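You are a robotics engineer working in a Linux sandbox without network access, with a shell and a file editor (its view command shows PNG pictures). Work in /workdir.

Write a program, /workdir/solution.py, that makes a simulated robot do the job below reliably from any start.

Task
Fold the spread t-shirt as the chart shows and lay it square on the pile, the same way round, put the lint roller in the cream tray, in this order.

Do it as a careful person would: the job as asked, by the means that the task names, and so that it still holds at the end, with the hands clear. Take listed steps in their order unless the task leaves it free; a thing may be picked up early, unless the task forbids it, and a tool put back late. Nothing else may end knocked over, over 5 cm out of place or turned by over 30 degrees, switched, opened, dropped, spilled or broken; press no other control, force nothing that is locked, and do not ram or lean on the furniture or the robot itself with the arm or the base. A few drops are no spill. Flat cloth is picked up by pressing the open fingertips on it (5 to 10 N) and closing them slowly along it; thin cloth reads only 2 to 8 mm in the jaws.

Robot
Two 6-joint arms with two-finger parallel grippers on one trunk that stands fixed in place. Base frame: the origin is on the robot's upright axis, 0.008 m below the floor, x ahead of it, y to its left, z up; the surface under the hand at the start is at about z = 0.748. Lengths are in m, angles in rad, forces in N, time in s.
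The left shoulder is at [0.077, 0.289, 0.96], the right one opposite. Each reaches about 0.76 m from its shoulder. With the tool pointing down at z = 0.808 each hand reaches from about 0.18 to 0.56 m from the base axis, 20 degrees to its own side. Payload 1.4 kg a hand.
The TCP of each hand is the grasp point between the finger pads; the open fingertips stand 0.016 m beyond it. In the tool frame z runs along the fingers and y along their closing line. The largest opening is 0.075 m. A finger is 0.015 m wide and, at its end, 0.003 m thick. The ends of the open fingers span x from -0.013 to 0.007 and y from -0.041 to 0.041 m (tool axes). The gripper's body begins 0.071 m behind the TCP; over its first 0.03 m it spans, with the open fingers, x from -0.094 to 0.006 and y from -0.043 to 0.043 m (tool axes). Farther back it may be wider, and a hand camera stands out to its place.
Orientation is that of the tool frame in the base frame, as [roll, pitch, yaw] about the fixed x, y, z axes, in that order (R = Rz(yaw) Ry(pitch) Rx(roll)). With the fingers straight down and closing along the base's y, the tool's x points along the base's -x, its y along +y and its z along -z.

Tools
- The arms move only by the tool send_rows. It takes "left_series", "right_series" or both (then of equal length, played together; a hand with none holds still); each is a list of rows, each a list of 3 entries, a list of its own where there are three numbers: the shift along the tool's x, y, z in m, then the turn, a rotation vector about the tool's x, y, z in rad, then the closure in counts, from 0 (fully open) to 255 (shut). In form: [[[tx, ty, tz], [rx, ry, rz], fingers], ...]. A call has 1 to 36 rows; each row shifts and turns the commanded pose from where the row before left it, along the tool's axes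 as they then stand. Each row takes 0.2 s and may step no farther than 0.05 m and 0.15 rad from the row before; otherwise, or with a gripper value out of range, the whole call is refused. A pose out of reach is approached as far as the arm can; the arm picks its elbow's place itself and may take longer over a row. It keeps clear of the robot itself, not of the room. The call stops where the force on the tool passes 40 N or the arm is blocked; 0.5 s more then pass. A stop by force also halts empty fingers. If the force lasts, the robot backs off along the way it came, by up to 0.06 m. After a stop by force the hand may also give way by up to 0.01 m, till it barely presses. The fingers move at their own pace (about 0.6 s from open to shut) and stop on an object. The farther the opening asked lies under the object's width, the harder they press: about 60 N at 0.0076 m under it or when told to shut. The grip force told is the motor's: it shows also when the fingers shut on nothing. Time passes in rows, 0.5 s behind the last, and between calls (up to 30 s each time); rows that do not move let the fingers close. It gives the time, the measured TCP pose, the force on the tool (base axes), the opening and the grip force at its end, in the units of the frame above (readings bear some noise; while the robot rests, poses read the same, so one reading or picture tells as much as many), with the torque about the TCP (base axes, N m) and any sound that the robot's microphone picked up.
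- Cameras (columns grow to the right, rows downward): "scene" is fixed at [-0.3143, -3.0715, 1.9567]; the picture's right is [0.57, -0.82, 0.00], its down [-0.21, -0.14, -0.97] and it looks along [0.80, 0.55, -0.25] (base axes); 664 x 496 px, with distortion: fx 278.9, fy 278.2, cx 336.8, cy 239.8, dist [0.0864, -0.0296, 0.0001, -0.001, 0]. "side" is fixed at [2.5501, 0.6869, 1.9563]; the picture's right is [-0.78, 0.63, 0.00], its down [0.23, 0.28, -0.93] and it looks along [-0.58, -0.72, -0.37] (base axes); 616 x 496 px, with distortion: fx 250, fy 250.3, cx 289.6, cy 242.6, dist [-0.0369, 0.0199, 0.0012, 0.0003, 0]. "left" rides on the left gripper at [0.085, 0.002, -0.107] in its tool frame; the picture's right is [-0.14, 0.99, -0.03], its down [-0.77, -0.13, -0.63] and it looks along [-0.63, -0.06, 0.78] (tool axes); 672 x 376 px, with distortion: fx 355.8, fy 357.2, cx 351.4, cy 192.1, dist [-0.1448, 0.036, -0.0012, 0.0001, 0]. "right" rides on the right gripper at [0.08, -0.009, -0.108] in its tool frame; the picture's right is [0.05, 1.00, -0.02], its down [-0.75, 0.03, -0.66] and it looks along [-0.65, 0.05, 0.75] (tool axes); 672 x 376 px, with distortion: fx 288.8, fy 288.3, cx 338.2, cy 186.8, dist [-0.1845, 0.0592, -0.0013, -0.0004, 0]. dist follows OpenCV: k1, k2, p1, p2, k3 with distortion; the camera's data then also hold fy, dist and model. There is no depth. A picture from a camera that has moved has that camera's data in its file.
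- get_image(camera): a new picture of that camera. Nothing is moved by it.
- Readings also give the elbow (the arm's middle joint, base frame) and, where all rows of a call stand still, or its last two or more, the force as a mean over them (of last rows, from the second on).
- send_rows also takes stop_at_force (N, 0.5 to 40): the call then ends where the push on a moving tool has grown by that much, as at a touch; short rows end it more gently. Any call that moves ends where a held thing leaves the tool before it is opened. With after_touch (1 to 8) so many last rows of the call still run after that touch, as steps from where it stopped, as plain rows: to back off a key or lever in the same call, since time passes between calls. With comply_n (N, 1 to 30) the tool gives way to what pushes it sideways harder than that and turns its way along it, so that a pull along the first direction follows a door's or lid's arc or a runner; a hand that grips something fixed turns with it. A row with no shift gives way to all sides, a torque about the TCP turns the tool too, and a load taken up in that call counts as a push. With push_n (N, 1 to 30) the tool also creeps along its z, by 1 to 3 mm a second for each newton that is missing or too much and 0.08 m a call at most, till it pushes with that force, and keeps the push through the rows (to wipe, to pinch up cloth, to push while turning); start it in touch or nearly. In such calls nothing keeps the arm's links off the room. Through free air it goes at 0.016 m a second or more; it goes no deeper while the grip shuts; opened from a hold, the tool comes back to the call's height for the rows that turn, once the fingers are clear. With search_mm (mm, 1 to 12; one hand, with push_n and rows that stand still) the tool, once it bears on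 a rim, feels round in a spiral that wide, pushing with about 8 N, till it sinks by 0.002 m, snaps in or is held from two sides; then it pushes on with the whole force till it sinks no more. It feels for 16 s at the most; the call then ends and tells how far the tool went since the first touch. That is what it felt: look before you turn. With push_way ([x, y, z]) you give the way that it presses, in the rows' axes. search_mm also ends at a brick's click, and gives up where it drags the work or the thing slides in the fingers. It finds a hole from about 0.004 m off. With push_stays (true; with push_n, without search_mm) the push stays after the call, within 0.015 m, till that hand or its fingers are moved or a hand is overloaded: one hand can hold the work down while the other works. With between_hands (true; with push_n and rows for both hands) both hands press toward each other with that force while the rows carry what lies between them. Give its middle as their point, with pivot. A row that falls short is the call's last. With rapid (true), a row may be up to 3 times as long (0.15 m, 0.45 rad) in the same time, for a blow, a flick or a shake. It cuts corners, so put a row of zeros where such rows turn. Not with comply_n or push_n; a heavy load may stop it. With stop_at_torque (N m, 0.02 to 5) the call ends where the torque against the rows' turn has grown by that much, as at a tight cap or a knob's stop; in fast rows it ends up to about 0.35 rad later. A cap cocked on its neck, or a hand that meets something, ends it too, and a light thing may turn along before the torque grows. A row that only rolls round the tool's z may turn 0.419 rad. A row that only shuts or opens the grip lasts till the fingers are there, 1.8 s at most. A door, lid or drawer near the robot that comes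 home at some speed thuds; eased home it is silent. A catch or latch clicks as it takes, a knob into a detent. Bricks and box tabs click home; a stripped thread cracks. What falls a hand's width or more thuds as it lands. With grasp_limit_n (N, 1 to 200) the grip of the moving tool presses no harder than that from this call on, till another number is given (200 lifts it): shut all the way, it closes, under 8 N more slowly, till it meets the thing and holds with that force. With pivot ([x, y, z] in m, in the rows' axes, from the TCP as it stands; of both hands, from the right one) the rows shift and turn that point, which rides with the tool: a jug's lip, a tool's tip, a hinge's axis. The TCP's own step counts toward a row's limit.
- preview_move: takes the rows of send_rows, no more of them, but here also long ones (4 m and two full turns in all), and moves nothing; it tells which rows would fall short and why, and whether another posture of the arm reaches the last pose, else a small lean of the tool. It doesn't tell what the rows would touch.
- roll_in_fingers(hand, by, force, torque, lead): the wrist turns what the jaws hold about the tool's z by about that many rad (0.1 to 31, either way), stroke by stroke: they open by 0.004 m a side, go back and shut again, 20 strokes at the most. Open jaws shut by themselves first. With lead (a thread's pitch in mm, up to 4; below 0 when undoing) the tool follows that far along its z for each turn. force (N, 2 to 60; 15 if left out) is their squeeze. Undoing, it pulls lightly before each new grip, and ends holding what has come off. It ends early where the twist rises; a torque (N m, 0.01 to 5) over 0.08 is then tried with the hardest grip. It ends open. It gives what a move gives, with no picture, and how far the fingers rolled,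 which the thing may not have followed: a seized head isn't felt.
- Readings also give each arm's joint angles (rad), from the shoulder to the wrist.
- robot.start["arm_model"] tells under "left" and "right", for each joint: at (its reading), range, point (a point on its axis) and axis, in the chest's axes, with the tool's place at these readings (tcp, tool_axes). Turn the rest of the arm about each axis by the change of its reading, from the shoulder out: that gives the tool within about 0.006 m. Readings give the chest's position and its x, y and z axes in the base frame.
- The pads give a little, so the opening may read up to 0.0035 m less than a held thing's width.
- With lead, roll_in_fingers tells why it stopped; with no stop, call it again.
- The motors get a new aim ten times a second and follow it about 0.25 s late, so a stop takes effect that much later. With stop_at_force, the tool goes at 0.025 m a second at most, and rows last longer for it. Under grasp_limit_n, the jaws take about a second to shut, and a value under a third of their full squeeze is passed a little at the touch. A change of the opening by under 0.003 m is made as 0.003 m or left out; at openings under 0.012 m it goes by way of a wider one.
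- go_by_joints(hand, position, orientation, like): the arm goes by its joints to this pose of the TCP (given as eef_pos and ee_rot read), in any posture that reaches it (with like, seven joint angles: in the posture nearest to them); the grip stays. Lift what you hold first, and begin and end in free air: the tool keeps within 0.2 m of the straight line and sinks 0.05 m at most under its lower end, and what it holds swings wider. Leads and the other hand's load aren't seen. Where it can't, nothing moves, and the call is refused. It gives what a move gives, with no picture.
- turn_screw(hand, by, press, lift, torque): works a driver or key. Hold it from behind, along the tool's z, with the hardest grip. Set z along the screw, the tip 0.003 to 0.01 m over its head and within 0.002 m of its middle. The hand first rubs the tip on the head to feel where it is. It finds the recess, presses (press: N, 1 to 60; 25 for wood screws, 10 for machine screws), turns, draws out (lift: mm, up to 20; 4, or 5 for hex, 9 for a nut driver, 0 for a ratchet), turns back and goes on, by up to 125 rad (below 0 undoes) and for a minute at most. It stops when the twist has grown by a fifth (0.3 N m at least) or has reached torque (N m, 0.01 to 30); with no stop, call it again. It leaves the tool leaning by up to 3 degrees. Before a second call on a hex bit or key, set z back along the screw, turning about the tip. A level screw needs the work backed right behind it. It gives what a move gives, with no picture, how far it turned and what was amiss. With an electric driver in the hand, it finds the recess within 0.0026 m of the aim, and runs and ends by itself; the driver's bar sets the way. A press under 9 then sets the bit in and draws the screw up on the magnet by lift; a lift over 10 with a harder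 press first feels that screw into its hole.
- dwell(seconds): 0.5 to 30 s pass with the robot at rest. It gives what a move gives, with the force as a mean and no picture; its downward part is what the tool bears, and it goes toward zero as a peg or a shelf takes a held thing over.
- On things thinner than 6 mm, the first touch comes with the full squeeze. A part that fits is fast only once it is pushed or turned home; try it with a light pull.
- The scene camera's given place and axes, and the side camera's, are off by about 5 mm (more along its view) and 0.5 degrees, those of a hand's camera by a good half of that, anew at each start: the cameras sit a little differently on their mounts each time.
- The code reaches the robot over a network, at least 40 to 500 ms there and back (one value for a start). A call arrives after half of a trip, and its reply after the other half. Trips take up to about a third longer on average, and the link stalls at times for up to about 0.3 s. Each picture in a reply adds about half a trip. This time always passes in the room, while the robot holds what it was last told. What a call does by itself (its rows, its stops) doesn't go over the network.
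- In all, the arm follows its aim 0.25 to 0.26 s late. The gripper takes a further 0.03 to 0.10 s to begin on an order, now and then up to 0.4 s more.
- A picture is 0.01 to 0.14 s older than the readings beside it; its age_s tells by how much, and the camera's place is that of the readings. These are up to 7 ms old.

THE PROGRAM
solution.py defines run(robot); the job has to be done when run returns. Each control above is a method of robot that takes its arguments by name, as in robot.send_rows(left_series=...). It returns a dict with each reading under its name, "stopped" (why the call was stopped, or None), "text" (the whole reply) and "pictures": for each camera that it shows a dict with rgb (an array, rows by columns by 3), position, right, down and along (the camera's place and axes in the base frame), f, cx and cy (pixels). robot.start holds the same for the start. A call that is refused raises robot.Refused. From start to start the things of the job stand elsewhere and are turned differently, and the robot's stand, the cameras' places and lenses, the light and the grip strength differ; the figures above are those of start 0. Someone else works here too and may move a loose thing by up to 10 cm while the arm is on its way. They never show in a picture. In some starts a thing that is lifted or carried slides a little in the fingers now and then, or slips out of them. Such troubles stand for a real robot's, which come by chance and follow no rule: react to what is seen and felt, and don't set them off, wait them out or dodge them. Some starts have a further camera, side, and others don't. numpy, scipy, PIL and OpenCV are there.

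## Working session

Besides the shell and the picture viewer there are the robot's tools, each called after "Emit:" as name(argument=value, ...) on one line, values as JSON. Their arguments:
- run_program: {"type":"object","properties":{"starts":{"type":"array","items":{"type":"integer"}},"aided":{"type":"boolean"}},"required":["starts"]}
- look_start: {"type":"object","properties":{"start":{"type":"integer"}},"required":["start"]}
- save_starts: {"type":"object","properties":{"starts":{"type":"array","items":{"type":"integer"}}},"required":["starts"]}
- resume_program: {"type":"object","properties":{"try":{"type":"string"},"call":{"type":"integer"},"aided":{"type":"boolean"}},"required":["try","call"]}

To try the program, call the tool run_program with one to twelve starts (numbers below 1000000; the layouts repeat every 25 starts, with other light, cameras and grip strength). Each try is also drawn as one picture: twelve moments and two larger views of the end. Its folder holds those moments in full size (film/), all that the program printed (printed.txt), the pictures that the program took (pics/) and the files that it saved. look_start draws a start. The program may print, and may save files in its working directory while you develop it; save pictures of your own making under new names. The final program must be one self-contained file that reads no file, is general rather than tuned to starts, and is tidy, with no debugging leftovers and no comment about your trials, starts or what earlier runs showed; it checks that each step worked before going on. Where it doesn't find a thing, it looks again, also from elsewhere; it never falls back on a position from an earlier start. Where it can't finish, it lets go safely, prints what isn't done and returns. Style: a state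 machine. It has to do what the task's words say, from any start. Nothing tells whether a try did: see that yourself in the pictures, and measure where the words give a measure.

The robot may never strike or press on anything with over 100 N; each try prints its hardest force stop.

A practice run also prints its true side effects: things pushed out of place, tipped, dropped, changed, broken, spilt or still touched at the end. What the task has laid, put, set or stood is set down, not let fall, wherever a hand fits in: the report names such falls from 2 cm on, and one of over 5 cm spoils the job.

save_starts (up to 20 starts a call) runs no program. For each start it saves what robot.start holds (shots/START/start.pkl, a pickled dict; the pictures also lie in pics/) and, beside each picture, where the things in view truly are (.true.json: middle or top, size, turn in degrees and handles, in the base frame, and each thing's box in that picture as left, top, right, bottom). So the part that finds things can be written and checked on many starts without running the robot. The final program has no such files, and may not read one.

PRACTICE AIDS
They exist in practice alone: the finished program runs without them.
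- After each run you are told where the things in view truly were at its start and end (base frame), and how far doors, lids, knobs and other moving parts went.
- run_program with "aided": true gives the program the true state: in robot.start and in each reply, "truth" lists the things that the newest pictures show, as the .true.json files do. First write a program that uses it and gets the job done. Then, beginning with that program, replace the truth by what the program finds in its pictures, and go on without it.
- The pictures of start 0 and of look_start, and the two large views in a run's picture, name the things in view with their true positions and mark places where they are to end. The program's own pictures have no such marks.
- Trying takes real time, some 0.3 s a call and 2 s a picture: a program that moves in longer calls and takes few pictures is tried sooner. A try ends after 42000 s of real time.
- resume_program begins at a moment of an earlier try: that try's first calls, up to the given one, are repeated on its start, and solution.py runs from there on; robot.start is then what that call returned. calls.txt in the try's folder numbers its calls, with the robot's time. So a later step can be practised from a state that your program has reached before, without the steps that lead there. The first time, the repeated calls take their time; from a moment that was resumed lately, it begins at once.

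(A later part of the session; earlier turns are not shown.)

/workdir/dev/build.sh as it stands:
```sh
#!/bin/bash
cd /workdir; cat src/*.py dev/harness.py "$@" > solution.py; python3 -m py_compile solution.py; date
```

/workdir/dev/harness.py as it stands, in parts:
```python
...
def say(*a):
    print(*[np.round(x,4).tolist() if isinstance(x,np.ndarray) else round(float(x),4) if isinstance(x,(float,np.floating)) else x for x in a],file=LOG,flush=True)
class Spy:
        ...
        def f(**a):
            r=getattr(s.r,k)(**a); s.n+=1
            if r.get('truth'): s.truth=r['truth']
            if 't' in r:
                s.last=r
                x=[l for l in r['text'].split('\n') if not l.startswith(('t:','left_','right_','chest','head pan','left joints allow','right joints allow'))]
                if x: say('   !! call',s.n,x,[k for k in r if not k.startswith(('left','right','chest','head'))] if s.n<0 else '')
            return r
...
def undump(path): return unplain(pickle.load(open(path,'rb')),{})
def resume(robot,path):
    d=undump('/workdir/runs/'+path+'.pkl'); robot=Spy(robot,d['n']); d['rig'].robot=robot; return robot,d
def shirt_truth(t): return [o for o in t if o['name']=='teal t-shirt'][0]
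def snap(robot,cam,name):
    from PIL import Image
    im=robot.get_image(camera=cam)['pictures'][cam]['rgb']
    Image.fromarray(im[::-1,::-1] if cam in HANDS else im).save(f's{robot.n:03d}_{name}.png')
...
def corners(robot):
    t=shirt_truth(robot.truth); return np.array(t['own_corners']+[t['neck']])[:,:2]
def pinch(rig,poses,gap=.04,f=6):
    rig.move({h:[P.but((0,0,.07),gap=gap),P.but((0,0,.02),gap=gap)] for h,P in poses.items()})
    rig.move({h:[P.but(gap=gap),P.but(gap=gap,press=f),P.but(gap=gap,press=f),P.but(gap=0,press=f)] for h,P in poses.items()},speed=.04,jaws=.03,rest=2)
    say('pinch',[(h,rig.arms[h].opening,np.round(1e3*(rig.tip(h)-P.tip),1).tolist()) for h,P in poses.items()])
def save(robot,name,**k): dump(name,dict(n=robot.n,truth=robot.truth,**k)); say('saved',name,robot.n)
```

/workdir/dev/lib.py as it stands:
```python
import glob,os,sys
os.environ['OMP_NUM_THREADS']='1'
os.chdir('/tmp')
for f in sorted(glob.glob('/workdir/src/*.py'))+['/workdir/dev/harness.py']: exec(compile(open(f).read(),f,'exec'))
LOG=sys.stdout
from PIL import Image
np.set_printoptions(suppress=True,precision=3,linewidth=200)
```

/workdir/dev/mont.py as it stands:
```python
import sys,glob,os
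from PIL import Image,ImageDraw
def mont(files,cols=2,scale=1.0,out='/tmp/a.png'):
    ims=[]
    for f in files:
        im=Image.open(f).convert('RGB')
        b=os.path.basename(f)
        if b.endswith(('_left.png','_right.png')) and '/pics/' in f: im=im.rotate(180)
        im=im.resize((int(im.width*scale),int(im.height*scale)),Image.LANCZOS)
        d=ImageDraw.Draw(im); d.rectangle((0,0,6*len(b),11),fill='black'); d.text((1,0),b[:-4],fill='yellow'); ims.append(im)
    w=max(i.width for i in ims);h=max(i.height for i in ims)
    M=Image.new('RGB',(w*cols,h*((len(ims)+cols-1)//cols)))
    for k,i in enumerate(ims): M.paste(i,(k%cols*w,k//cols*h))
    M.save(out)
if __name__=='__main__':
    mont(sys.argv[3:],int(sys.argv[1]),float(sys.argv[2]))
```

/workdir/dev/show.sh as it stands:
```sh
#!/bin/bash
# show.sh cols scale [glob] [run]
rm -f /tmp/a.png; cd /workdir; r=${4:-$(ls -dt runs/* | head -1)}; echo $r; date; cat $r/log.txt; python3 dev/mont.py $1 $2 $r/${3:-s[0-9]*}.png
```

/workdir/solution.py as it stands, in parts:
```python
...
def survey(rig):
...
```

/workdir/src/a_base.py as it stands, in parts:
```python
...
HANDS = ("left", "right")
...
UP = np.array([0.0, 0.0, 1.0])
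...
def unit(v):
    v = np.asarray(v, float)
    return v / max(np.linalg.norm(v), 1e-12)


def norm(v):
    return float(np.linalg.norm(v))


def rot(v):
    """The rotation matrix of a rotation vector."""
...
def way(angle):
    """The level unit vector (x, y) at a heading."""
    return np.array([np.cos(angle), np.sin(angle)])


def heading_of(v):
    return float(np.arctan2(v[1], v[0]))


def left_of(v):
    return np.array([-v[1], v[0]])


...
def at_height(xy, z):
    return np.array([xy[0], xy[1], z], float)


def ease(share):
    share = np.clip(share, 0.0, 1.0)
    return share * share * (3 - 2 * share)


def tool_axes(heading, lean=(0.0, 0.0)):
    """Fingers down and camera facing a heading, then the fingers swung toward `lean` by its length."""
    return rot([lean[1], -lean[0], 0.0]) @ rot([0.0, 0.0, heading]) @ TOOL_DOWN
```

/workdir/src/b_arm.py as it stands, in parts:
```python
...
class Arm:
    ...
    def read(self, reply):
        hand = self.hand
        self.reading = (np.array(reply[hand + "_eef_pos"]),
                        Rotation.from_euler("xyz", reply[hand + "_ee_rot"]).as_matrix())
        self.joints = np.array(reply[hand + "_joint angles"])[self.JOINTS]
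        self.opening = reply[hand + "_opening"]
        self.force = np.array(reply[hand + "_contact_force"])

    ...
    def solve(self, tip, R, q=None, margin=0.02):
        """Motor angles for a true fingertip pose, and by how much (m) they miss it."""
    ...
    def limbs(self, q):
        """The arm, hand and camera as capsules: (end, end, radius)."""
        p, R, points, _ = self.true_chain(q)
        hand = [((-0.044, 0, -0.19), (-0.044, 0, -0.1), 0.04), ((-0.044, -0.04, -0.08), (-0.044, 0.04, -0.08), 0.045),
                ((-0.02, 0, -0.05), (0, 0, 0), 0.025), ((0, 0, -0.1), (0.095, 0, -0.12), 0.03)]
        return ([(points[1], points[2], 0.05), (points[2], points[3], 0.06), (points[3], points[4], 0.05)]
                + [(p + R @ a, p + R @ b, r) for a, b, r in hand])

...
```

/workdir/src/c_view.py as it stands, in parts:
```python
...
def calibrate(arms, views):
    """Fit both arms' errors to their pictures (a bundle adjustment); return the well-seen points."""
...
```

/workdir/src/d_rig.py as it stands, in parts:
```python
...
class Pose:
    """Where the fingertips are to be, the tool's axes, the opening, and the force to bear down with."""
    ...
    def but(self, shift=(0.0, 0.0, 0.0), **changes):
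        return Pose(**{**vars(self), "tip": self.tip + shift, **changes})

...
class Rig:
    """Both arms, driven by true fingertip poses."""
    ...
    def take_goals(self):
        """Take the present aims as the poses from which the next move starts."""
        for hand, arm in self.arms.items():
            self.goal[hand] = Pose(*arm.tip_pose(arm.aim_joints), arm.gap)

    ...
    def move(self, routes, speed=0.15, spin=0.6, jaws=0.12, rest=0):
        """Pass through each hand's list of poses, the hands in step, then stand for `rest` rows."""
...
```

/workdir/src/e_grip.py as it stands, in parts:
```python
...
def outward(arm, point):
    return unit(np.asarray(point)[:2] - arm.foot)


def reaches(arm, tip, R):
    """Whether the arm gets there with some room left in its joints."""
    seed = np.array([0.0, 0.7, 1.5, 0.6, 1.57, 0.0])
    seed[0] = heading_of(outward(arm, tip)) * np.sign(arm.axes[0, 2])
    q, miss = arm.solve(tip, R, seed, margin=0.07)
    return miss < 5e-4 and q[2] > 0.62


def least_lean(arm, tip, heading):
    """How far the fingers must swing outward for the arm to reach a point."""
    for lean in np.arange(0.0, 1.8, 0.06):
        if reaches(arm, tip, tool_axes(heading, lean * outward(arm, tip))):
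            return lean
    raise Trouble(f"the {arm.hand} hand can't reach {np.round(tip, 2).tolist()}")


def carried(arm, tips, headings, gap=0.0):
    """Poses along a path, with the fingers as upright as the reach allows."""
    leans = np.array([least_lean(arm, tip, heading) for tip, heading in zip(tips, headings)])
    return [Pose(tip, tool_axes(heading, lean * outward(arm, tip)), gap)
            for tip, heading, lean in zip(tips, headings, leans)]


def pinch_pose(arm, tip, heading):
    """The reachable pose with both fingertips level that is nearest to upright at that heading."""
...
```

View /tmp/a.png

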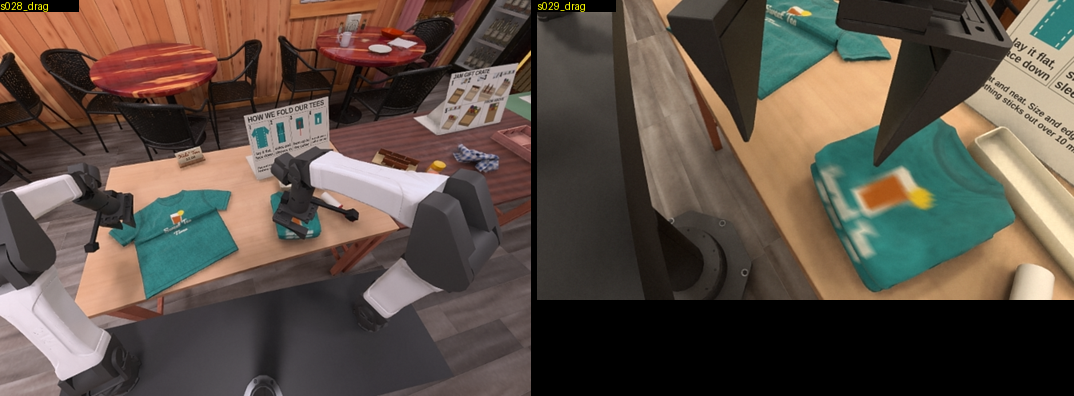

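```bash
cd /workdir && cat > dev/e6.py <<'E'
def main(robot):
    robot,d=resume(robot,'005_start1/survey'); robot.truth=d['truth']; rig=d['rig']; table=0.7469-0.004
    L,Rr=rig.arms['left'],rig.arms['right']
    C=corners(robot); ax=unit(C[4]-C[:2].mean(0)); lf=left_of(ax); h=heading_of(ax)
    PR,hr=pinch_pose(Rr,at_height(C[1]+lf*.02+ax*.014,table),h)
    P,hp=pinch_pose(L,at_height(C[0]+ax*.25-lf*.08,table),h); P.gap=.05
    rig.move({'left':P.but((0,0,.1)),'right':PR.but((0,0,.12),gap=.032)})
    pinch(rig,{'right':PR},gap=.032)
    rig.move({'left':P.but((0,0,.02)),'right':PR.but((0,0,.008),gap=0)})
    rig.move({'left':[P,P.but(press=4),P.but(press=4)]},speed=.04)
    S=C[2]+lf*.03; T=np.array([.56,.12]); dh=np.radians(12)-h
    def moved(p,s): return at_height(S+(T-S)*s+(rot([0,0,dh*s])[:2,:2]@(p[:2]-S)),p[2])
    ss=np.linspace(.2,1,5)
    rig.move({'left':[Pose(moved(P.tip,s),rot([0,0,dh*s])@P.R,.05,4) for s in ss],'right':[Pose(moved(PR.tip+.008*UP,s),rot([0,0,dh*s])@PR.R,0) for s in ss]},speed=.09)
    G=rig.goal['left']; rig.move({'left':[G.but(press=0),G.but((0,0,.1),press=0)]}); snap(robot,'scene','drag'); snap(robot,'left','drag')
    hr+=dh; PR=rig.goal['right'].but((0,0,-.008))
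    C=corners(robot); say(C); ax=unit(C[4]-C[:2].mean(0)); say(heading_of(ax),h+dh); h+=dh; ax=way(h); lf=left_of(ax)
    PL,hl=pinch_pose(L,at_height(C[2]+lf*.03+ax*.002,table),h); say(h,hl,hr)
    pinch(rig,{'left':PL},gap=.032); snap(robot,'left','pinch'); snap(robot,'right','pinch')
    span=(PL.tip-PR.tip)[:2]@ax-.004; off=.075
    save(robot,'held',rig=rig,PL=PL,PR=PR,h=h,hl=hl,hr=hr,span=span)
    h1=np.pi/2; H0=PR.tip; H1=np.array([.45,-.03,table+.45]); 
    def both(keys):
        TL=[];TR=[];HL=[];HR=[]
        for H,hh,el,w in keys:
            a=way(hh); o=at_height(-left_of(a),0)*np.cos(el)+UP*np.sin(el)
            TR.append(H); TL.append(H+at_height(a,0)*span+o*off); HL.append(hh+w*(hl-h)); HR.append(hh+w*(hr-h))
        return {'left':carried(L,TL,HL),'right':carried(Rr,TR,HR)}
    def key(s):
        H=H0+(H1-H0)*np.array([ease(s*1.3-.3),ease(s*1.3-.3),min(1,s*1.4)]); return H,h+(h1-h)*ease(s*1.15-.1),np.pi/2*ease(s*3),1-s
    rig.move({'left':PL.but((0,0,.01),gap=0),'right':PR.but((0,0,.01),gap=0)})
    rig.move(both([key(s) for s in np.linspace(.1,.5,5)])); snap(robot,'scene','half')
    rig.move(both([key(s) for s in np.linspace(.6,1,5)])); snap(robot,'scene','hang'); say(L.opening,Rr.opening,shirt_truth(robot.truth))
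    save(robot,'hang',rig=rig,span=span)
    K=lambda x,z,el=90:(np.array([x,-.03,table+z]),h1,np.radians(el),0)
    rig.move(both([K(.55,.45),K(.66,.44)]),speed=.1,rest=2); snap(robot,'scene','out');  snap(robot,'side','out')
    rig.move(both([K(.6,.39),K(.5,.3),K(.42,.22)]),speed=.12); snap(robot,'scene','lay')
    rig.move(both([K(.34,.14,100),K(.27,.06,120),K(.23,.03,150)]),speed=.12); snap(robot,'scene','laid'); say(shirt_truth(robot.truth))
    save(robot,'laid',rig=rig,span=span)
E
dev/build.sh dev/e6.py
```

```text
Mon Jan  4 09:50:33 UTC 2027
```

Emit:
resume_program(try="005_start1", call=24, aided=true)

```text
start 1: the program ran to its end; ended at 49 s after 11 calls; force stops 0; side effects: shop tee is still touched; picture: runs/011_start1/film.png
truly, at the start (base frame, m): teal t-shirt middle [0.557, 0.176, 0.748], its own corners (two of the hem, then the upper outer ends) [[0.33, 0.348, 0.747], [0.322, 0.015, 0.748], [0.666, -0.078, 0.748], [0.673, 0.425, 0.747]], the middle of its top edge [0.76, 0.172, 0.747], 100% lying open; lint roller middle [0.457, -0.43, 0.764], turned -65.0 degrees; tee tray top [0.639, -0.344, 0.75], turned -94.0 degrees; folded teal t-shirt middle [0.457, -0.232, 0.795]; folded teal t-shirt middle [0.451, -0.231, 0.775]; folded teal t-shirt middle [0.457, -0.237, 0.755]; cream tray middle [0.639, -0.344, 0.76], turned -94.0 degrees
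truly, at the end (base frame, m): teal t-shirt middle [0.409, 0.304, 0.745], its own corners (two of the hem, then the upper outer ends) [[0.226, 0.415, 0.661], [0.213, 0.113, 0.754], [0.568, 0.079, 0.747], [0.468, 0.574, 0.747]], the middle of its top edge [0.605, 0.344, 0.747], 98% lying open; lint roller middle [0.457, -0.43, 0.764], turned -65.0 degrees; tee tray top [0.639, -0.344, 0.75], turned -94.0 degrees; t-shirt price sign middle [0.898, 0.208, 0.785], turned -73.0 degrees; folded teal t-shirt middle [0.457, -0.232, 0.795]; folded teal t-shirt middle [0.451, -0.231, 0.775]; folded teal t-shirt middle [0.457, -0.237, 0.755]
```

```bash
cd /workdir && dev/show.sh 3 0.7
```

```text
runs/011_start1
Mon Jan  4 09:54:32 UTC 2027
pinch [('right', 0.0046, [1.0, 2.4, 1.3])]
[[0.226, 0.415], [0.213, 0.113], [0.568, 0.079], [0.468, 0.574], [0.605, 0.344]]
0.2046 0.2094
0.2094 0.2094 0.2094
   !! call 35 ['left hand out of reach, approached as far as the arm can: row 2 (row 2: the arm would meet the other arm; short by 0.006 m and 0.0 rad)'] 
32); snap(robot,'left','pinch'); snap(robot,'right','pinch')
    ~~~~~^^^^^^^^^^^^^^^^^^^^^^^^^^
  File "solution.py", line 580, in pinch
    rig.move({h:[P.but(gap=gap),P.but(gap=gap,press=f),P.but(gap=gap,press=f),P.but(gap=0,press=f)] for h,P in poses.items()},speed=.04,jaws=.03,rest=2)
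    ~~~~~~~~^^^^^^^^^^^^^^^^^^^^^^^^^^^^^^^^^^^^^^^^^^^^^^^^^^^^^^^^^^^^^^^^^^^^^^^^^^^^^^^^^^^^^^^^^^^^^^^^^^^^^^^^^^^^^^^^^^^^^^^^^^^^^^^^^^^^^^^^^^^^
  File "solution.py", line 442, in move
    self.play({hand: poses[1:] + poses[-1:] * rest for hand, poses in steps.items()})
    ~~~~~~~~~^^^^^^^^^^^^^^^^^^^^^^^^^^^^^^^^^^^^^^^^^^^^^^^^^^^^^^^^^^^^^^^^^^^^^^^^
  File "solution.py", line 470, in play
    raise Trouble(reply["stopped"] or short[0])
<run_path>.Trouble: left hand out of reach, approached as far as the arm can: row 2 (row 2: the arm would meet the other arm; short by 0.006 m and 0.0 rad)
```

View /tmp/a.png

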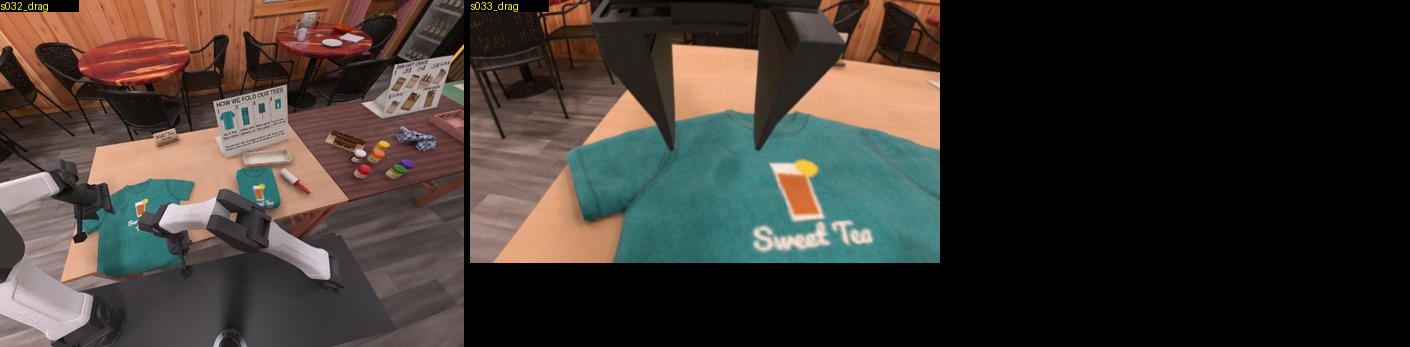

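```bash
cd /workdir && cat >> src/b_arm.py <<'E'

def clearance(limbs, others):
    """The least gap between two sets of capsules."""
    def beads(capsules):
        return (np.concatenate([np.linspace(a, b, 9) for a, b, _ in capsules]),
                np.repeat([r for _, _, r in capsules], 9))
    (p, r), (q, s) = beads(limbs), beads(others)
    return float((np.linalg.norm(p[:, None] - q, axis=2) - r[:, None] - s).min())

E
cat > dev/fake.py <<'E'
from lib import *
class Fake:
    """kinematic stand-in: follows rows, reports clearance"""
    def __init__(s,rig): s.rig=rig
def dry(rig):
    def play(steps):
        worst=(9,None); miss=0
        for poses in zip(*steps.values()):
            for hand,pose in zip(steps,poses):
                a=rig.arms[hand]; a.aim_joints,m=a.solve(pose.tip,pose.R); miss=max(miss,m); a.joints=a.aim_joints; a.gap=pose.gap; rig.goal[hand]=pose
            c=clearance(*[rig.arms[h].limbs(rig.arms[h].aim_joints) for h in HANDS])
            if c<worst[0]: worst=(c,[rig.goal[h].tip for h in HANDS])
        say('rows',len(next(iter(steps.values()))),'clear',worst[0],*worst[1],'end',c,'miss',miss)
    rig.play=play
def go(exp):
    import lib
    g=vars(lib)
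    class R: n=0; truth=None
    def resume(robot,path):
        d=undump('/workdir/runs/'+path+'.pkl'); dry(d['rig']); robot.truth=d['truth']; return robot,d
    g.update(resume=resume,snap=lambda *a:None,save=lambda *a,**k:None)
    exec(compile(open('/workdir/dev/'+exp).read(),exp,'exec'),g)
    return g,R()
if __name__=='__main__':
    g,R=go(sys.argv[1]); g['main'](R)
E
cd dev && python3 - <<'E'
from fake import *
g,R=go('e6.py')
n=[0]; old=g['corners']
def corners(r):
    n[0]+=1
    return old(r) if n[0]==1 else np.array([[0.226, 0.415], [0.213, 0.113], [0.568, 0.079], [0.468, 0.574], [0.605, 0.344]])
g['corners']=corners
g['main'](R)
E
tail -5 ../runs/011_start1/calls.txt | cut -c1-300
```

```text
rows 13 clear 0.1083 [0.5782, 0.2625, 0.8429] [0.3364, 0.0347, 0.8629] end 0.1083 miss 0.0001
rows 4 clear 0.1153 [0.5782, 0.2625, 0.8429] [0.3364, 0.0347, 0.8379] end 0.1281 miss 0.0
rows 15 clear 0.1283 [0.5782, 0.2625, 0.8429] [0.3364, 0.0347, 0.7562] end 0.1294 miss 0.0
pinch [('right', 0.0751, [-0.0, -0.0, 0.0])]
rows 3 clear 0.1275 [0.5782, 0.2625, 0.7629] [0.3364, 0.0347, 0.7509] end 0.1275 miss 0.0
rows 6 clear 0.1254 [0.5782, 0.2625, 0.7429] [0.3364, 0.0347, 0.7509] end 0.1254 miss 0.0
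rows 15 clear 0.1265 [0.4027, 0.402, 0.7429] [0.2196, 0.1248, 0.7509] end 0.1265 miss 0.0
rows 6 clear 0.1262 [0.4027, 0.402, 0.8179] [0.2196, 0.1248, 0.7509] end 0.1267 miss 0.0
[[0.226, 0.415], [0.213, 0.113], [0.568, 0.079], [0.468, 0.574], [0.605, 0.344]]
0.2046 0.2094
0.2094 0.2094 0.2094
rows 14 clear -0.02 [0.5637, 0.1088, 0.7629] [0.2196, 0.1248, 0.7509] end -0.02 miss 0.0001
rows 15 clear -0.0242 [0.5637, 0.1088, 0.7429] [0.2196, 0.1248, 0.7509] end -0.0242 miss 0.0
pinch [('left', 0.0751, [-0.0, 0.0, 0.0])]
rows 3 clear -0.0238 [0.5637, 0.1088, 0.7462] [0.2196, 0.1248, 0.7516] end -0.0232 miss 0.0
rows 17 clear -0.0225 [0.5613, 0.114, 0.7789] [0.2196, 0.1248, 0.7706] end 0.1124 miss 0.0001
rows 11 clear 0.1178 [0.4981, 0.3312, 1.1539] [0.299, 0.0715, 1.0789] end 0.1756 miss 0.0001
0.0751 0.0751 {'name': 'teal t-shirt', 'centre': [0.557, 0.176, 0.748], 'corners': [[0.33, 0.348, 0.747], [0.322, 0.015, 0.748], [0.666, -0.078, 0.748], [0.673, 0.425, 0.747]], 'top_z': 0.756, 'own_corners': [[0.33, 0.348, 0.747], [0.322, 0.015, 0.748], [0.666, -0.078, 0.748], [0.673, 0.425, 0.747]], 'lies_open': 1.0, 'neck': [0.76, 0.172, 0.747]}
rows 13 clear 0.1704 [0.66, 0.2993, 1.2579] [0.66, -0.03, 1.1829] end 0.1704 miss 0.0
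rows 15 clear 0.1028 [0.42, 0.2993, 1.0379] [0.42, -0.03, 0.9629] end 0.1028 miss 0.0
rows 16 clear 0.0882 [0.327, 0.2993, 0.9568] [0.34, -0.03, 0.8829] end 0.0972 miss 0.0
{'name': 'teal t-shirt', 'centre': [0.557, 0.176, 0.748], 'corners': [[0.33, 0.348, 0.747], [0.322, 0.015, 0.748], [0.666, -0.078, 0.748], [0.673, 0.425, 0.747]], 'top_z': 0.756, 'own_corners': [[0.33, 0.348, 0.747], [0.322, 0.015, 0.748], [0.666, -0.078, 0.748], [0.673, 0.425, 0.747]], 'lies_open': 1.0, 'neck': [0.76, 0.172, 0.747]}
31 43.6 s send_rows
32 43.7 s get_image
33 44.1 s get_image
34 48.1 s send_rows
35 49.1 s send_rows
```

```bash
cd /workdir && python3 - <<'E'
s=open('dev/e6.py').read()
s=s.replace("G=rig.goal['left']; rig.move({'left':[G.but(press=0),G.but((0,0,.1),press=0)]}); snap(robot,'scene','drag'); snap(robot,'left','drag')\n    hr+=dh; PR=rig.goal['right'].but((0,0,-.008))",
"hr+=dh; PR=rig.goal['right']; PR=PR.but((0,0,.012),R=tool_axes(hr,.6*outward(Rr,PR.tip)))\n    G=rig.goal['left']; rig.move({'left':[G.but(press=0),G.but((0,0,.1),press=0)],'right':[rig.goal['right'],PR]}); snap(robot,'scene','drag')")
s=s.replace("return {'left':carried(L,TL,HL),'right':carried(Rr,TR,HR)}","return {'left':carried(L,TL,HL),'right':carried(Rr,TR,HR,least=least)}").replace("def both(keys):","def both(keys,least=0):").replace("np.linspace(.1,.5,5)]))","np.linspace(.1,.5,5)],.6))")
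s=s.replace("T=np.array([.56,.12])","T=np.array([.58,.12])")
open('dev/e6.py','w').write(s)
s=open('src/e_grip.py').read()
s=s.replace("def carried(arm, tips, headings, gap=0.0):","def carried(arm, tips, headings, gap=0.0, least=0.0):").replace("[least_lean(arm, tip, heading) for","[max(least, least_lean(arm, tip, heading)) for")
open('src/e_grip.py','w').write(s)
E
cd dev && python3 - <<'E' | cut -c1-150
from fake import *
g,R=go('e6.py')
n=[0]; old=g['corners']
def corners(r):
    n[0]+=1
    return old(r) if n[0]==1 else np.array([[0.226, 0.415], [0.213, 0.113], [0.588, 0.079], [0.468, 0.574], [0.605, 0.344]])
g['corners']=corners
g['main'](R)
E
cd ..; dev/build.sh dev/e6.py
```

```text
rows 13 clear 0.1083 [0.5782, 0.2625, 0.8429] [0.3364, 0.0347, 0.8629] end 0.1083 miss 0.0001
rows 4 clear 0.1153 [0.5782, 0.2625, 0.8429] [0.3364, 0.0347, 0.8379] end 0.1281 miss 0.0
rows 15 clear 0.1283 [0.5782, 0.2625, 0.8429] [0.3364, 0.0347, 0.7562] end 0.1294 miss 0.0
pinch [('right', 0.0751, [-0.0, -0.0, 0.0])]
rows 3 clear 0.1275 [0.5782, 0.2625, 0.7629] [0.3364, 0.0347, 0.7509] end 0.1275 miss 0.0
rows 6 clear 0.1254 [0.5782, 0.2625, 0.7429] [0.3364, 0.0347, 0.7509] end 0.1254 miss 0.0
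rows 15 clear 0.1267 [0.5677, 0.2723, 0.7429] [0.3295, 0.0408, 0.7509] end 0.129 miss 0.0001
rows 7 clear 0.129 [0.4227, 0.402, 0.7429] [0.2396, 0.1248, 0.7509] end 0.1808 miss 0.0
[[0.226, 0.415], [0.213, 0.113], [0.588, 0.079], [0.468, 0.574], [0.605, 0.344]]
0.2046 0.2094
0.2094 0.0349 0.2094
rows 14 clear 0.0666 [0.5837, 0.1088, 0.8129] [0.2396, 0.1248, 0.7629] end 0.0667 miss 0.0001
rows 15 clear 0.0636 [0.5837, 0.1088, 0.7429] [0.2396, 0.1248, 0.7629] end 0.0636 miss 0.0001
pinch [('left', 0.0751, [-0.0, 0.0, 0.0])]
rows 3 clear 0.0605 [0.5837, 0.1088, 0.7529] [0.2396, 0.1248, 0.7729] end 0.0605 miss 0.0
rows 18 clear 0.0669 [0.5819, 0.1127, 0.7767] [0.2396, 0.1248, 0.7854] end 0.1302 miss 0.0001
rows 11 clear 0.1312 [0.5113, 0.3312, 1.159] [0.3121, 0.0715, 1.084] end 0.1756 miss 0.0001
0.0751 0.0751 {'name': 'teal t-shirt', 'centre': [0.557, 0.176, 0.748], 'corners': [[0.33, 0.348, 0.747], [0.322, 0.015, 0.748], [0.666, -0.078, 0.748
rows 13 clear 0.1704 [0.66, 0.2993, 1.2579] [0.66, -0.03, 1.1829] end 0.1704 miss 0.0
rows 15 clear 0.1028 [0.42, 0.2993, 1.0379] [0.42, -0.03, 0.9629] end 0.1028 miss 0.0
rows 16 clear 0.0882 [0.327, 0.2993, 0.9568] [0.34, -0.03, 0.8829] end 0.0972 miss 0.0
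{'name': 'teal t-shirt', 'centre': [0.557, 0.176, 0.748], 'corners': [[0.33, 0.348, 0.747], [0.322, 0.015, 0.748], [0.666, -0.078, 0.748], [0.673, 0.4
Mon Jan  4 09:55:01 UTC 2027
```

Emit:
resume_program(try="005_start1", call=24, aided=true)

```text
start 1: the program ran to its end; ended at 43 s after 7 calls; force stops 0; side effects: shop tee is still touched; picture: runs/012_start1/film.png
truly, at the start (base frame, m): teal t-shirt middle [0.557, 0.176, 0.748], its own corners (two of the hem, then the upper outer ends) [[0.33, 0.348, 0.747], [0.322, 0.015, 0.748], [0.666, -0.078, 0.748], [0.673, 0.425, 0.747]], the middle of its top edge [0.76, 0.172, 0.747], 100% lying open; lint roller middle [0.457, -0.43, 0.764], turned -65.0 degrees; tee tray top [0.639, -0.344, 0.75], turned -94.0 degrees; folded teal t-shirt middle [0.457, -0.232, 0.795]; folded teal t-shirt middle [0.451, -0.231, 0.775]; folded teal t-shirt middle [0.457, -0.237, 0.755]; cream tray middle [0.639, -0.344, 0.76], turned -94.0 degrees
truly, at the end (base frame, m): teal t-shirt middle [0.426, 0.303, 0.746], its own corners (two of the hem, then the upper outer ends) [[0.225, 0.421, 0.679], [0.233, 0.116, 0.757], [0.586, 0.078, 0.748], [0.488, 0.572, 0.747]], the middle of its top edge [0.623, 0.342, 0.747], 98% lying open; lint roller middle [0.457, -0.43, 0.764], turned -65.0 degrees; tee tray top [0.639, -0.344, 0.75], turned -94.0 degrees; folded teal t-shirt middle [0.451, -0.231, 0.775]; folded teal t-shirt middle [0.457, -0.232, 0.795]; folded teal t-shirt middle [0.457, -0.237, 0.755]
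```

```bash
cd /workdir && dev/show.sh 3 0.7
```

```text
runs/012_start1
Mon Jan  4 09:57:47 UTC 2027
pinch [('right', 0.0046, [0.5, 2.2, 1.0])]
   !! call 31 ["right hand out of reach, approached as far as the arm can: row 5 (row 5: the arm would meet the robot's body; short by 0.001 m and 0.052 rad)"] 
Traceback (most recent call last):
  File "solution.py", line 583, in run
    try: main(robot)
         ~~~~^^^^^^^
  File "solution.py", line 607, in main
    G=rig.goal['left']; rig.move({'left':[G.but(press=0),G.but((0,0,.1),press=0)],'right':[rig.goal['right'],PR]}); snap(robot,'scene','drag')
                        ~~~~~~~~^^^^^^^^^^^^^^^^^^^^^^^^^^^^^^^^^^^^^^^^^^^^^^^^^^^^^^^^^^^^^^^^^^^^^^^^^^^^^^^^^^
  File "solution.py", line 451, in move
    self.play({hand: poses[1:] + poses[-1:] * rest for hand, poses in steps.items()})
    ~~~~~~~~~^^^^^^^^^^^^^^^^^^^^^^^^^^^^^^^^^^^^^^^^^^^^^^^^^^^^^^^^^^^^^^^^^^^^^^^^
  File "solution.py", line 479, in play
    raise Trouble(reply["stopped"] or short[0])
<run_path>.Trouble: right hand out of reach, approached as far as the arm can: row 5 (row 5: the arm would meet the robot's body; short by 0.001 m and 0.052 rad)
Traceback (most recent call last):
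  File "/workdir/dev/mont.py", line 16, in <module>
    mont(sys.argv[3:],int(sys.argv[1]),float(sys.argv[2]))
    ~~~~^^^^^^^^^^^^^^^^^^^^^^^^^^^^^^^^^^^^^^^^^^^^^^^^^^
  File "/workdir/dev/mont.py", line 6, in mont
    im=Image.open(f).convert('RGB')
       ~~~~~~~~~~^^^
FileNotFoundError: [Errno 2] No such file or directory: 'runs/012_start1/s[0-9]*.png'
```

View /tmp/a.png

```text
The path /tmp/a.png does not exist. Please provide a valid path.
```

```bash
cd /workdir && nproc; for r in runs/004* runs/005*; do echo $r; stat -c '%y %n' $r/solution.py $r/*.pkl $r/film.png $(ls $r/pics/*.png | sed -n '1p;$p') | cut -c12-19,36-; done; cd dev; python3 - <<'E'
from lib import *
d=undump('/workdir/runs/005_start1/survey.pkl'); A=d['rig'].arms['right']
tip=np.array([0.2396, 0.1248, 0.7629])
for l in (0,.12,.24,.36,.48,.6):
    q,m=A.solve(tip,tool_axes(.2094,l*outward(A,tip)))
    print(l,[round(min(norm(p[:2]) for p in np.linspace(a,b,9))-r,3) for a,b,r in A.limbs(q)])
E
```

```text
2
runs/004_start1
09:25:00 runs/004_start1/solution.py
09:26:49 runs/004_start1/log.pkl
00:00:00 runs/004_start1/film.png
00:00:00 runs/004_start1/pics/000_left.png
00:00:00 runs/004_start1/pics/111_right.png
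runs/004_start5
09:25:07 runs/004_start5/solution.py
09:26:55 runs/004_start5/log.pkl
00:00:00 runs/004_start5/film.png
00:00:00 runs/004_start5/pics/000_left.png
00:00:00 runs/004_start5/pics/111_right.png
runs/004_start9
09:25:07 runs/004_start9/solution.py
09:26:57 runs/004_start9/log.pkl
00:00:00 runs/004_start9/film.png
00:00:00 runs/004_start9/pics/000_left.png
00:00:00 runs/004_start9/pics/111_right.png
runs/005_start1
09:34:49 runs/005_start1/solution.py
09:35:14 runs/005_start1/survey.pkl
00:00:00 runs/005_start1/film.png
00:00:00 runs/005_start1/pics/000_left.png
00:00:00 runs/005_start1/pics/027_right.png
runs/005_start5
09:34:48 runs/005_start5/solution.py
09:35:13 runs/005_start5/survey.pkl
00:00:00 runs/005_start5/film.png
00:00:00 runs/005_start5/pics/000_left.png
00:00:00 runs/005_start5/pics/027_right.png
0 [0.139, 0.129, 0.263, 0.273, 0.261, 0.245, 0.15]
0.12 [0.139, 0.129, 0.24, 0.255, 0.254, 0.244, 0.137]
0.24 [0.142, 0.13, 0.219, 0.238, 0.247, 0.242, 0.125]
0.36 [0.146, 0.132, 0.2, 0.222, 0.24, 0.241, 0.114]
0.48 [0.15, 0.133, 0.184, 0.208, 0.234, 0.239, 0.105]
0.6 [0.153, 0.134, 0.171, 0.197, 0.227, 0.236, 0.098]
```

View /workdir/runs/012_start1/film.png

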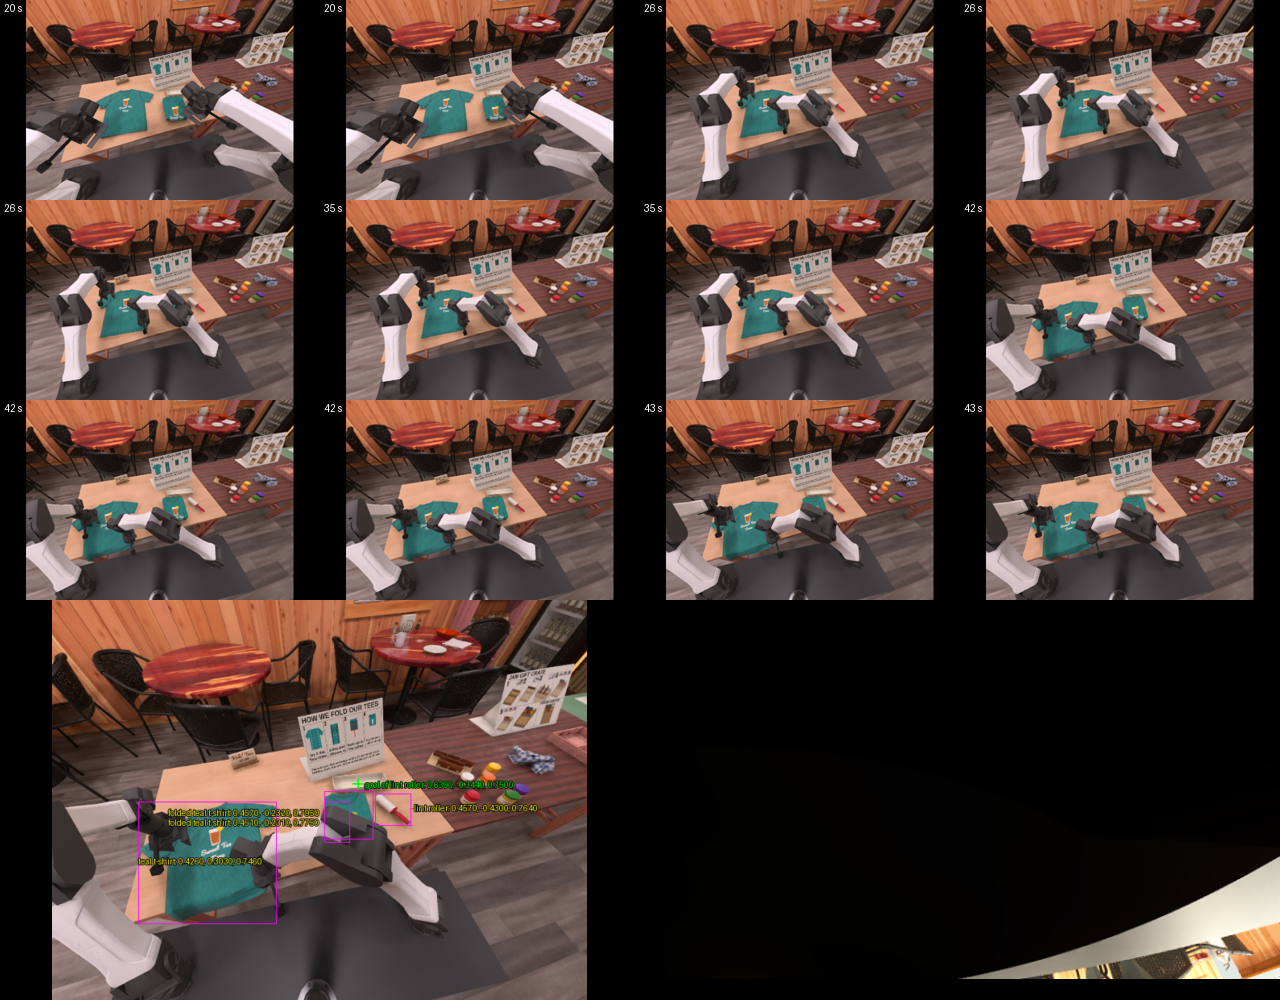

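```bash
cd /workdir && python3 - <<'E'
s=open('src/b_arm.py').read()
s=s.replace('''
def clearance(''','''
TRUNK = [(np.array([0.0, 0.0, z]), np.array([0.0, 0.0, z + 0.3]), 0.11) for z in (0.7, 1.0)]


def clearance(''')
open('src/b_arm.py','w').write(s)
s=open('src/e_grip.py').read()
s=s.replace("return miss < 5e-4 and q[2] > 0.62","return miss < 5e-4 and q[2] > 0.62 and clearance(arm.limbs(q), TRUNK) > 0")
open('src/e_grip.py','w').write(s)
E
cat >> dev/harness.py <<'E'
import re
START=int((re.findall(r'start(\d+)',os.getcwd()) or [0])[0])
def begin(robot):
    robot=Spy(robot); rig=Rig(robot); t0=robot.truth
    views=survey(rig); pts=calibrate(rig.arms,views); rig.take_goals()
    m=(abs(pts[:,2]-.745)<.025)&(abs(pts[:,0]-.5)<.25)&(abs(pts[:,1]-.2)<.25); z=np.median(pts[m,2]); m&=abs(pts[:,2]-z)<.008; z=np.median(pts[m,2])
    d=dict(rig=rig,views=views,pts=pts,table=z-.004); robot.truth=t0; save(robot,'survey',**d); say('table',z)
    return robot,d
def brief(robot):
    try: t=shirt_truth(robot.truth); say(t['own_corners'],t['neck'],t['lies_open'],t['top_z'])
    except Exception as e: say([ (t['name'],t) for t in robot.truth if 'shirt' in t['name'] and 'sign' not in t['name']][:1])
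E
cat > dev/e7.py <<'E'
def main(robot):
    robot,d=begin(robot); rig=d['rig']; table=d['table']
    L,Rr=rig.arms['left'],rig.arms['right']
    C=corners(robot); ax=unit(C[4]-C[:2].mean(0)); lf=left_of(ax); h=heading_of(ax)
    PR,hr=pinch_pose(Rr,at_height(C[1]+lf*.02+ax*.016,table),h)
    P,hp=pinch_pose(L,at_height(C[0]+ax*.25-lf*.06,table),h); P.gap=.05
    rig.move({'left':P.but((0,0,.1)),'right':PR.but((0,0,.12),gap=.032)})
    pinch(rig,{'right':PR},gap=.032)
    rig.move({'left':P.but((0,0,.02)),'right':PR.but((0,0,.008),gap=0)})
    rig.move({'left':[P,P.but(press=4),P.but(press=4)]},speed=.04)
    S=C[2]+lf*.03; T=np.array([.605,.13]); dh=np.radians(10)-h
    def moved(p,s): return at_height(S+(T-S)*s+(rot([0,0,dh*s])[:2,:2]@(p[:2]-S)),p[2])
    ss=np.linspace(.2,1,5)
    rig.move({'left':[Pose(moved(P.tip,s),rot([0,0,dh*s])@P.R,.05,4) for s in ss],'right':[Pose(moved(PR.tip+.008*UP,s),rot([0,0,dh*s])@PR.R,0) for s in ss]},speed=.09)
    hr+=dh; PR=rig.goal['right']; PR=PR.but((0,0,.012),R=tool_axes(hr,.4*outward(Rr,PR.tip)))
    G=rig.goal['left']; rig.move({'left':[G.but(press=0),G.but((0,0,.1),press=0)],'right':[rig.goal['right'],PR]})
    h+=dh; ax=way(h); lf=left_of(ax)
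    PL,hl=pinch_pose(L,at_height(T,table),h); say(h,hl,hr)
    pinch(rig,{'left':PL},gap=.032); snap(robot,'scene','pinch')
    span=(PL.tip-PR.tip)[:2]@ax-.004; off=.075
    save(robot,'held',rig=rig,PL=PL,PR=PR,h=h,hl=hl,hr=hr,span=span,table=table)
    h1=np.pi/2; H0=PR.tip; H1=np.array([.45,.0,table+.45]); 
    def both(keys,least=0):
        TL=[];TR=[];HL=[];HR=[]
        for H,hh,el,w in keys:
            a=way(hh); o=at_height(-left_of(a),0)*np.cos(el)+UP*np.sin(el)
            TR.append(H); TL.append(H+at_height(a,0)*span+o*off); HL.append(hh+w*(hl-h)); HR.append(hh+w*(hr-h))
        return {'left':carried(L,TL,HL),'right':carried(Rr,TR,HR,least=least)}
    def key(s):
        H=H0+(H1-H0)*np.array([ease(s*1.3-.3),ease(s*1.3-.3),min(1,s*1.4)]); return H,h+(h1-h)*ease(s*1.15-.1),np.pi/2*ease(s*3),1-s
    rig.move({'left':PL.but((0,0,.01),gap=0),'right':PR.but((0,0,.01),gap=0)})
    rig.move(both([key(s) for s in np.linspace(.1,.5,5)],.4))
    rig.move(both([key(s) for s in np.linspace(.6,1,5)])); snap(robot,'scene','hang'); say(L.opening,Rr.opening); brief(robot)
    save(robot,'hang',rig=rig,span=span,table=table)
    K=lambda x,z,el=90:(np.array([x,.0,table+z]),h1,np.radians(el),0)
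    rig.move(both([K(.55,.45),K(.65,.44)]),speed=.1,rest=2)
    rig.move(both([K(.6,.39),K(.5,.3),K(.42,.22)]),speed=.12); snap(robot,'scene','lay')
    rig.move(both([K(.35,.14,100),K(.29,.07,110),K(.26,.04,120)]),speed=.12); snap(robot,'scene','laid'); brief(robot)
    save(robot,'laid',rig=rig,span=span,table=table)
E
sed -i "s/    g.update(resume=resume,/    def begin(robot):\n        r,d=resume(robot,'005_start5\/survey'); d['table']=.745; return r,d\n    g.update(resume=resume,begin=begin,brief=lambda r:None,/" dev/fake.py
cat > dev/all.sh <<'E'
#!/bin/bash
# all.sh cols scale glob [runprefix]   logs and snaps of all starts of the latest run
rm -f /tmp/a.png; cd /workdir; n=${4:-$(ls runs | tail -1 | cut -c1-3)}; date
for r in $(ls -dv runs/${n}_*); do echo "== $r"; grep -v '^saved' $r/log.txt | cut -c1-${W:-200} | tail -${T:-40}; done
[ -n "$3" ] && python3 dev/mont.py $1 $2 $(for r in $(ls -dv runs/${n}_*); do for g in $3; do ls $r/s*_$g.png 2>/dev/null; done; done)
E
chmod +x dev/all.sh
python3 - <<'E'
s=open('/workdir/dev/mont.py').read()
s=s.replace("        im=im.resize(","        if os.environ.get('CROP') and im.height>400: im=im.crop(tuple(int(v*w) for v,w in zip(map(float,os.environ['CROP'].split(',')),im.size*2)))\n        b=f.split('/')[1].split('start')[-1]+' '+b\n        im=im.resize(")
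open('/workdir/dev/mont.py','w').write(s)
E
(cd dev; python3 fake.py e7.py | cut -c1-150); dev/build.sh dev/e7.py
```

```text
rows 11 clear 0.1356 [0.5098, 0.2481, 0.845] [0.2714, -0.0003, 0.865] end 0.1356 miss 0.0
rows 4 clear 0.1413 [0.5098, 0.2481, 0.845] [0.2714, -0.0003, 0.84] end 0.1566 miss 0.0
rows 15 clear 0.1576 [0.5098, 0.2481, 0.845] [0.2714, -0.0003, 0.7583] end 0.1602 miss 0.0
pinch [('right', 0.075, [-0.0, -0.0, 0.0])]
rows 3 clear 0.1543 [0.5098, 0.2481, 0.7917] [0.2714, -0.0003, 0.7503] end 0.1567 miss 0.0
rows 6 clear 0.1571 [0.5098, 0.2481, 0.745] [0.2714, -0.0003, 0.753] end 0.1571 miss 0.0
rows 15 clear 0.1175 [0.452, 0.4374, 0.745] [0.266, 0.1476, 0.753] end 0.1175 miss 0.0001
rows 6 clear 0.1175 [0.452, 0.4374, 0.745] [0.266, 0.1476, 0.753] end 0.172 miss 0.0001
0.1745 0.1745 0.1745
rows 14 clear 0.0192 [0.605, 0.13, 0.765] [0.266, 0.1476, 0.765] end 0.0192 miss 0.0001
rows 15 clear 0.0137 [0.605, 0.13, 0.745] [0.266, 0.1476, 0.765] end 0.0137 miss 0.0001
pinch [('left', 0.075, [-0.0, 0.0, 0.0])]
rows 3 clear 0.01 [0.605, 0.13, 0.755] [0.266, 0.1476, 0.775] end 0.01 miss 0.0
rows 18 clear 0.0156 [0.6038, 0.1313, 0.7788] [0.266, 0.1476, 0.7876] end 0.1203 miss 0.0001
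rows 11 clear 0.1255 [0.5313, 0.3511, 1.1611] [0.3294, 0.0968, 1.0861] end 0.1741 miss 0.0001
0.075 0.075
rows 13 clear 0.1712 [0.55, 0.3268, 1.27] [0.55, 0.0, 1.195] end 0.1721 miss 0.0
rows 14 clear 0.1169 [0.42, 0.3268, 1.04] [0.42, 0.0, 0.965] end 0.1169 miss 0.0001
rows 13 clear 0.0859 [0.2643, 0.3268, 0.8855] [0.29, 0.0, 0.815] end 0.0872 miss 0.0
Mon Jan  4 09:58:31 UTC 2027
```

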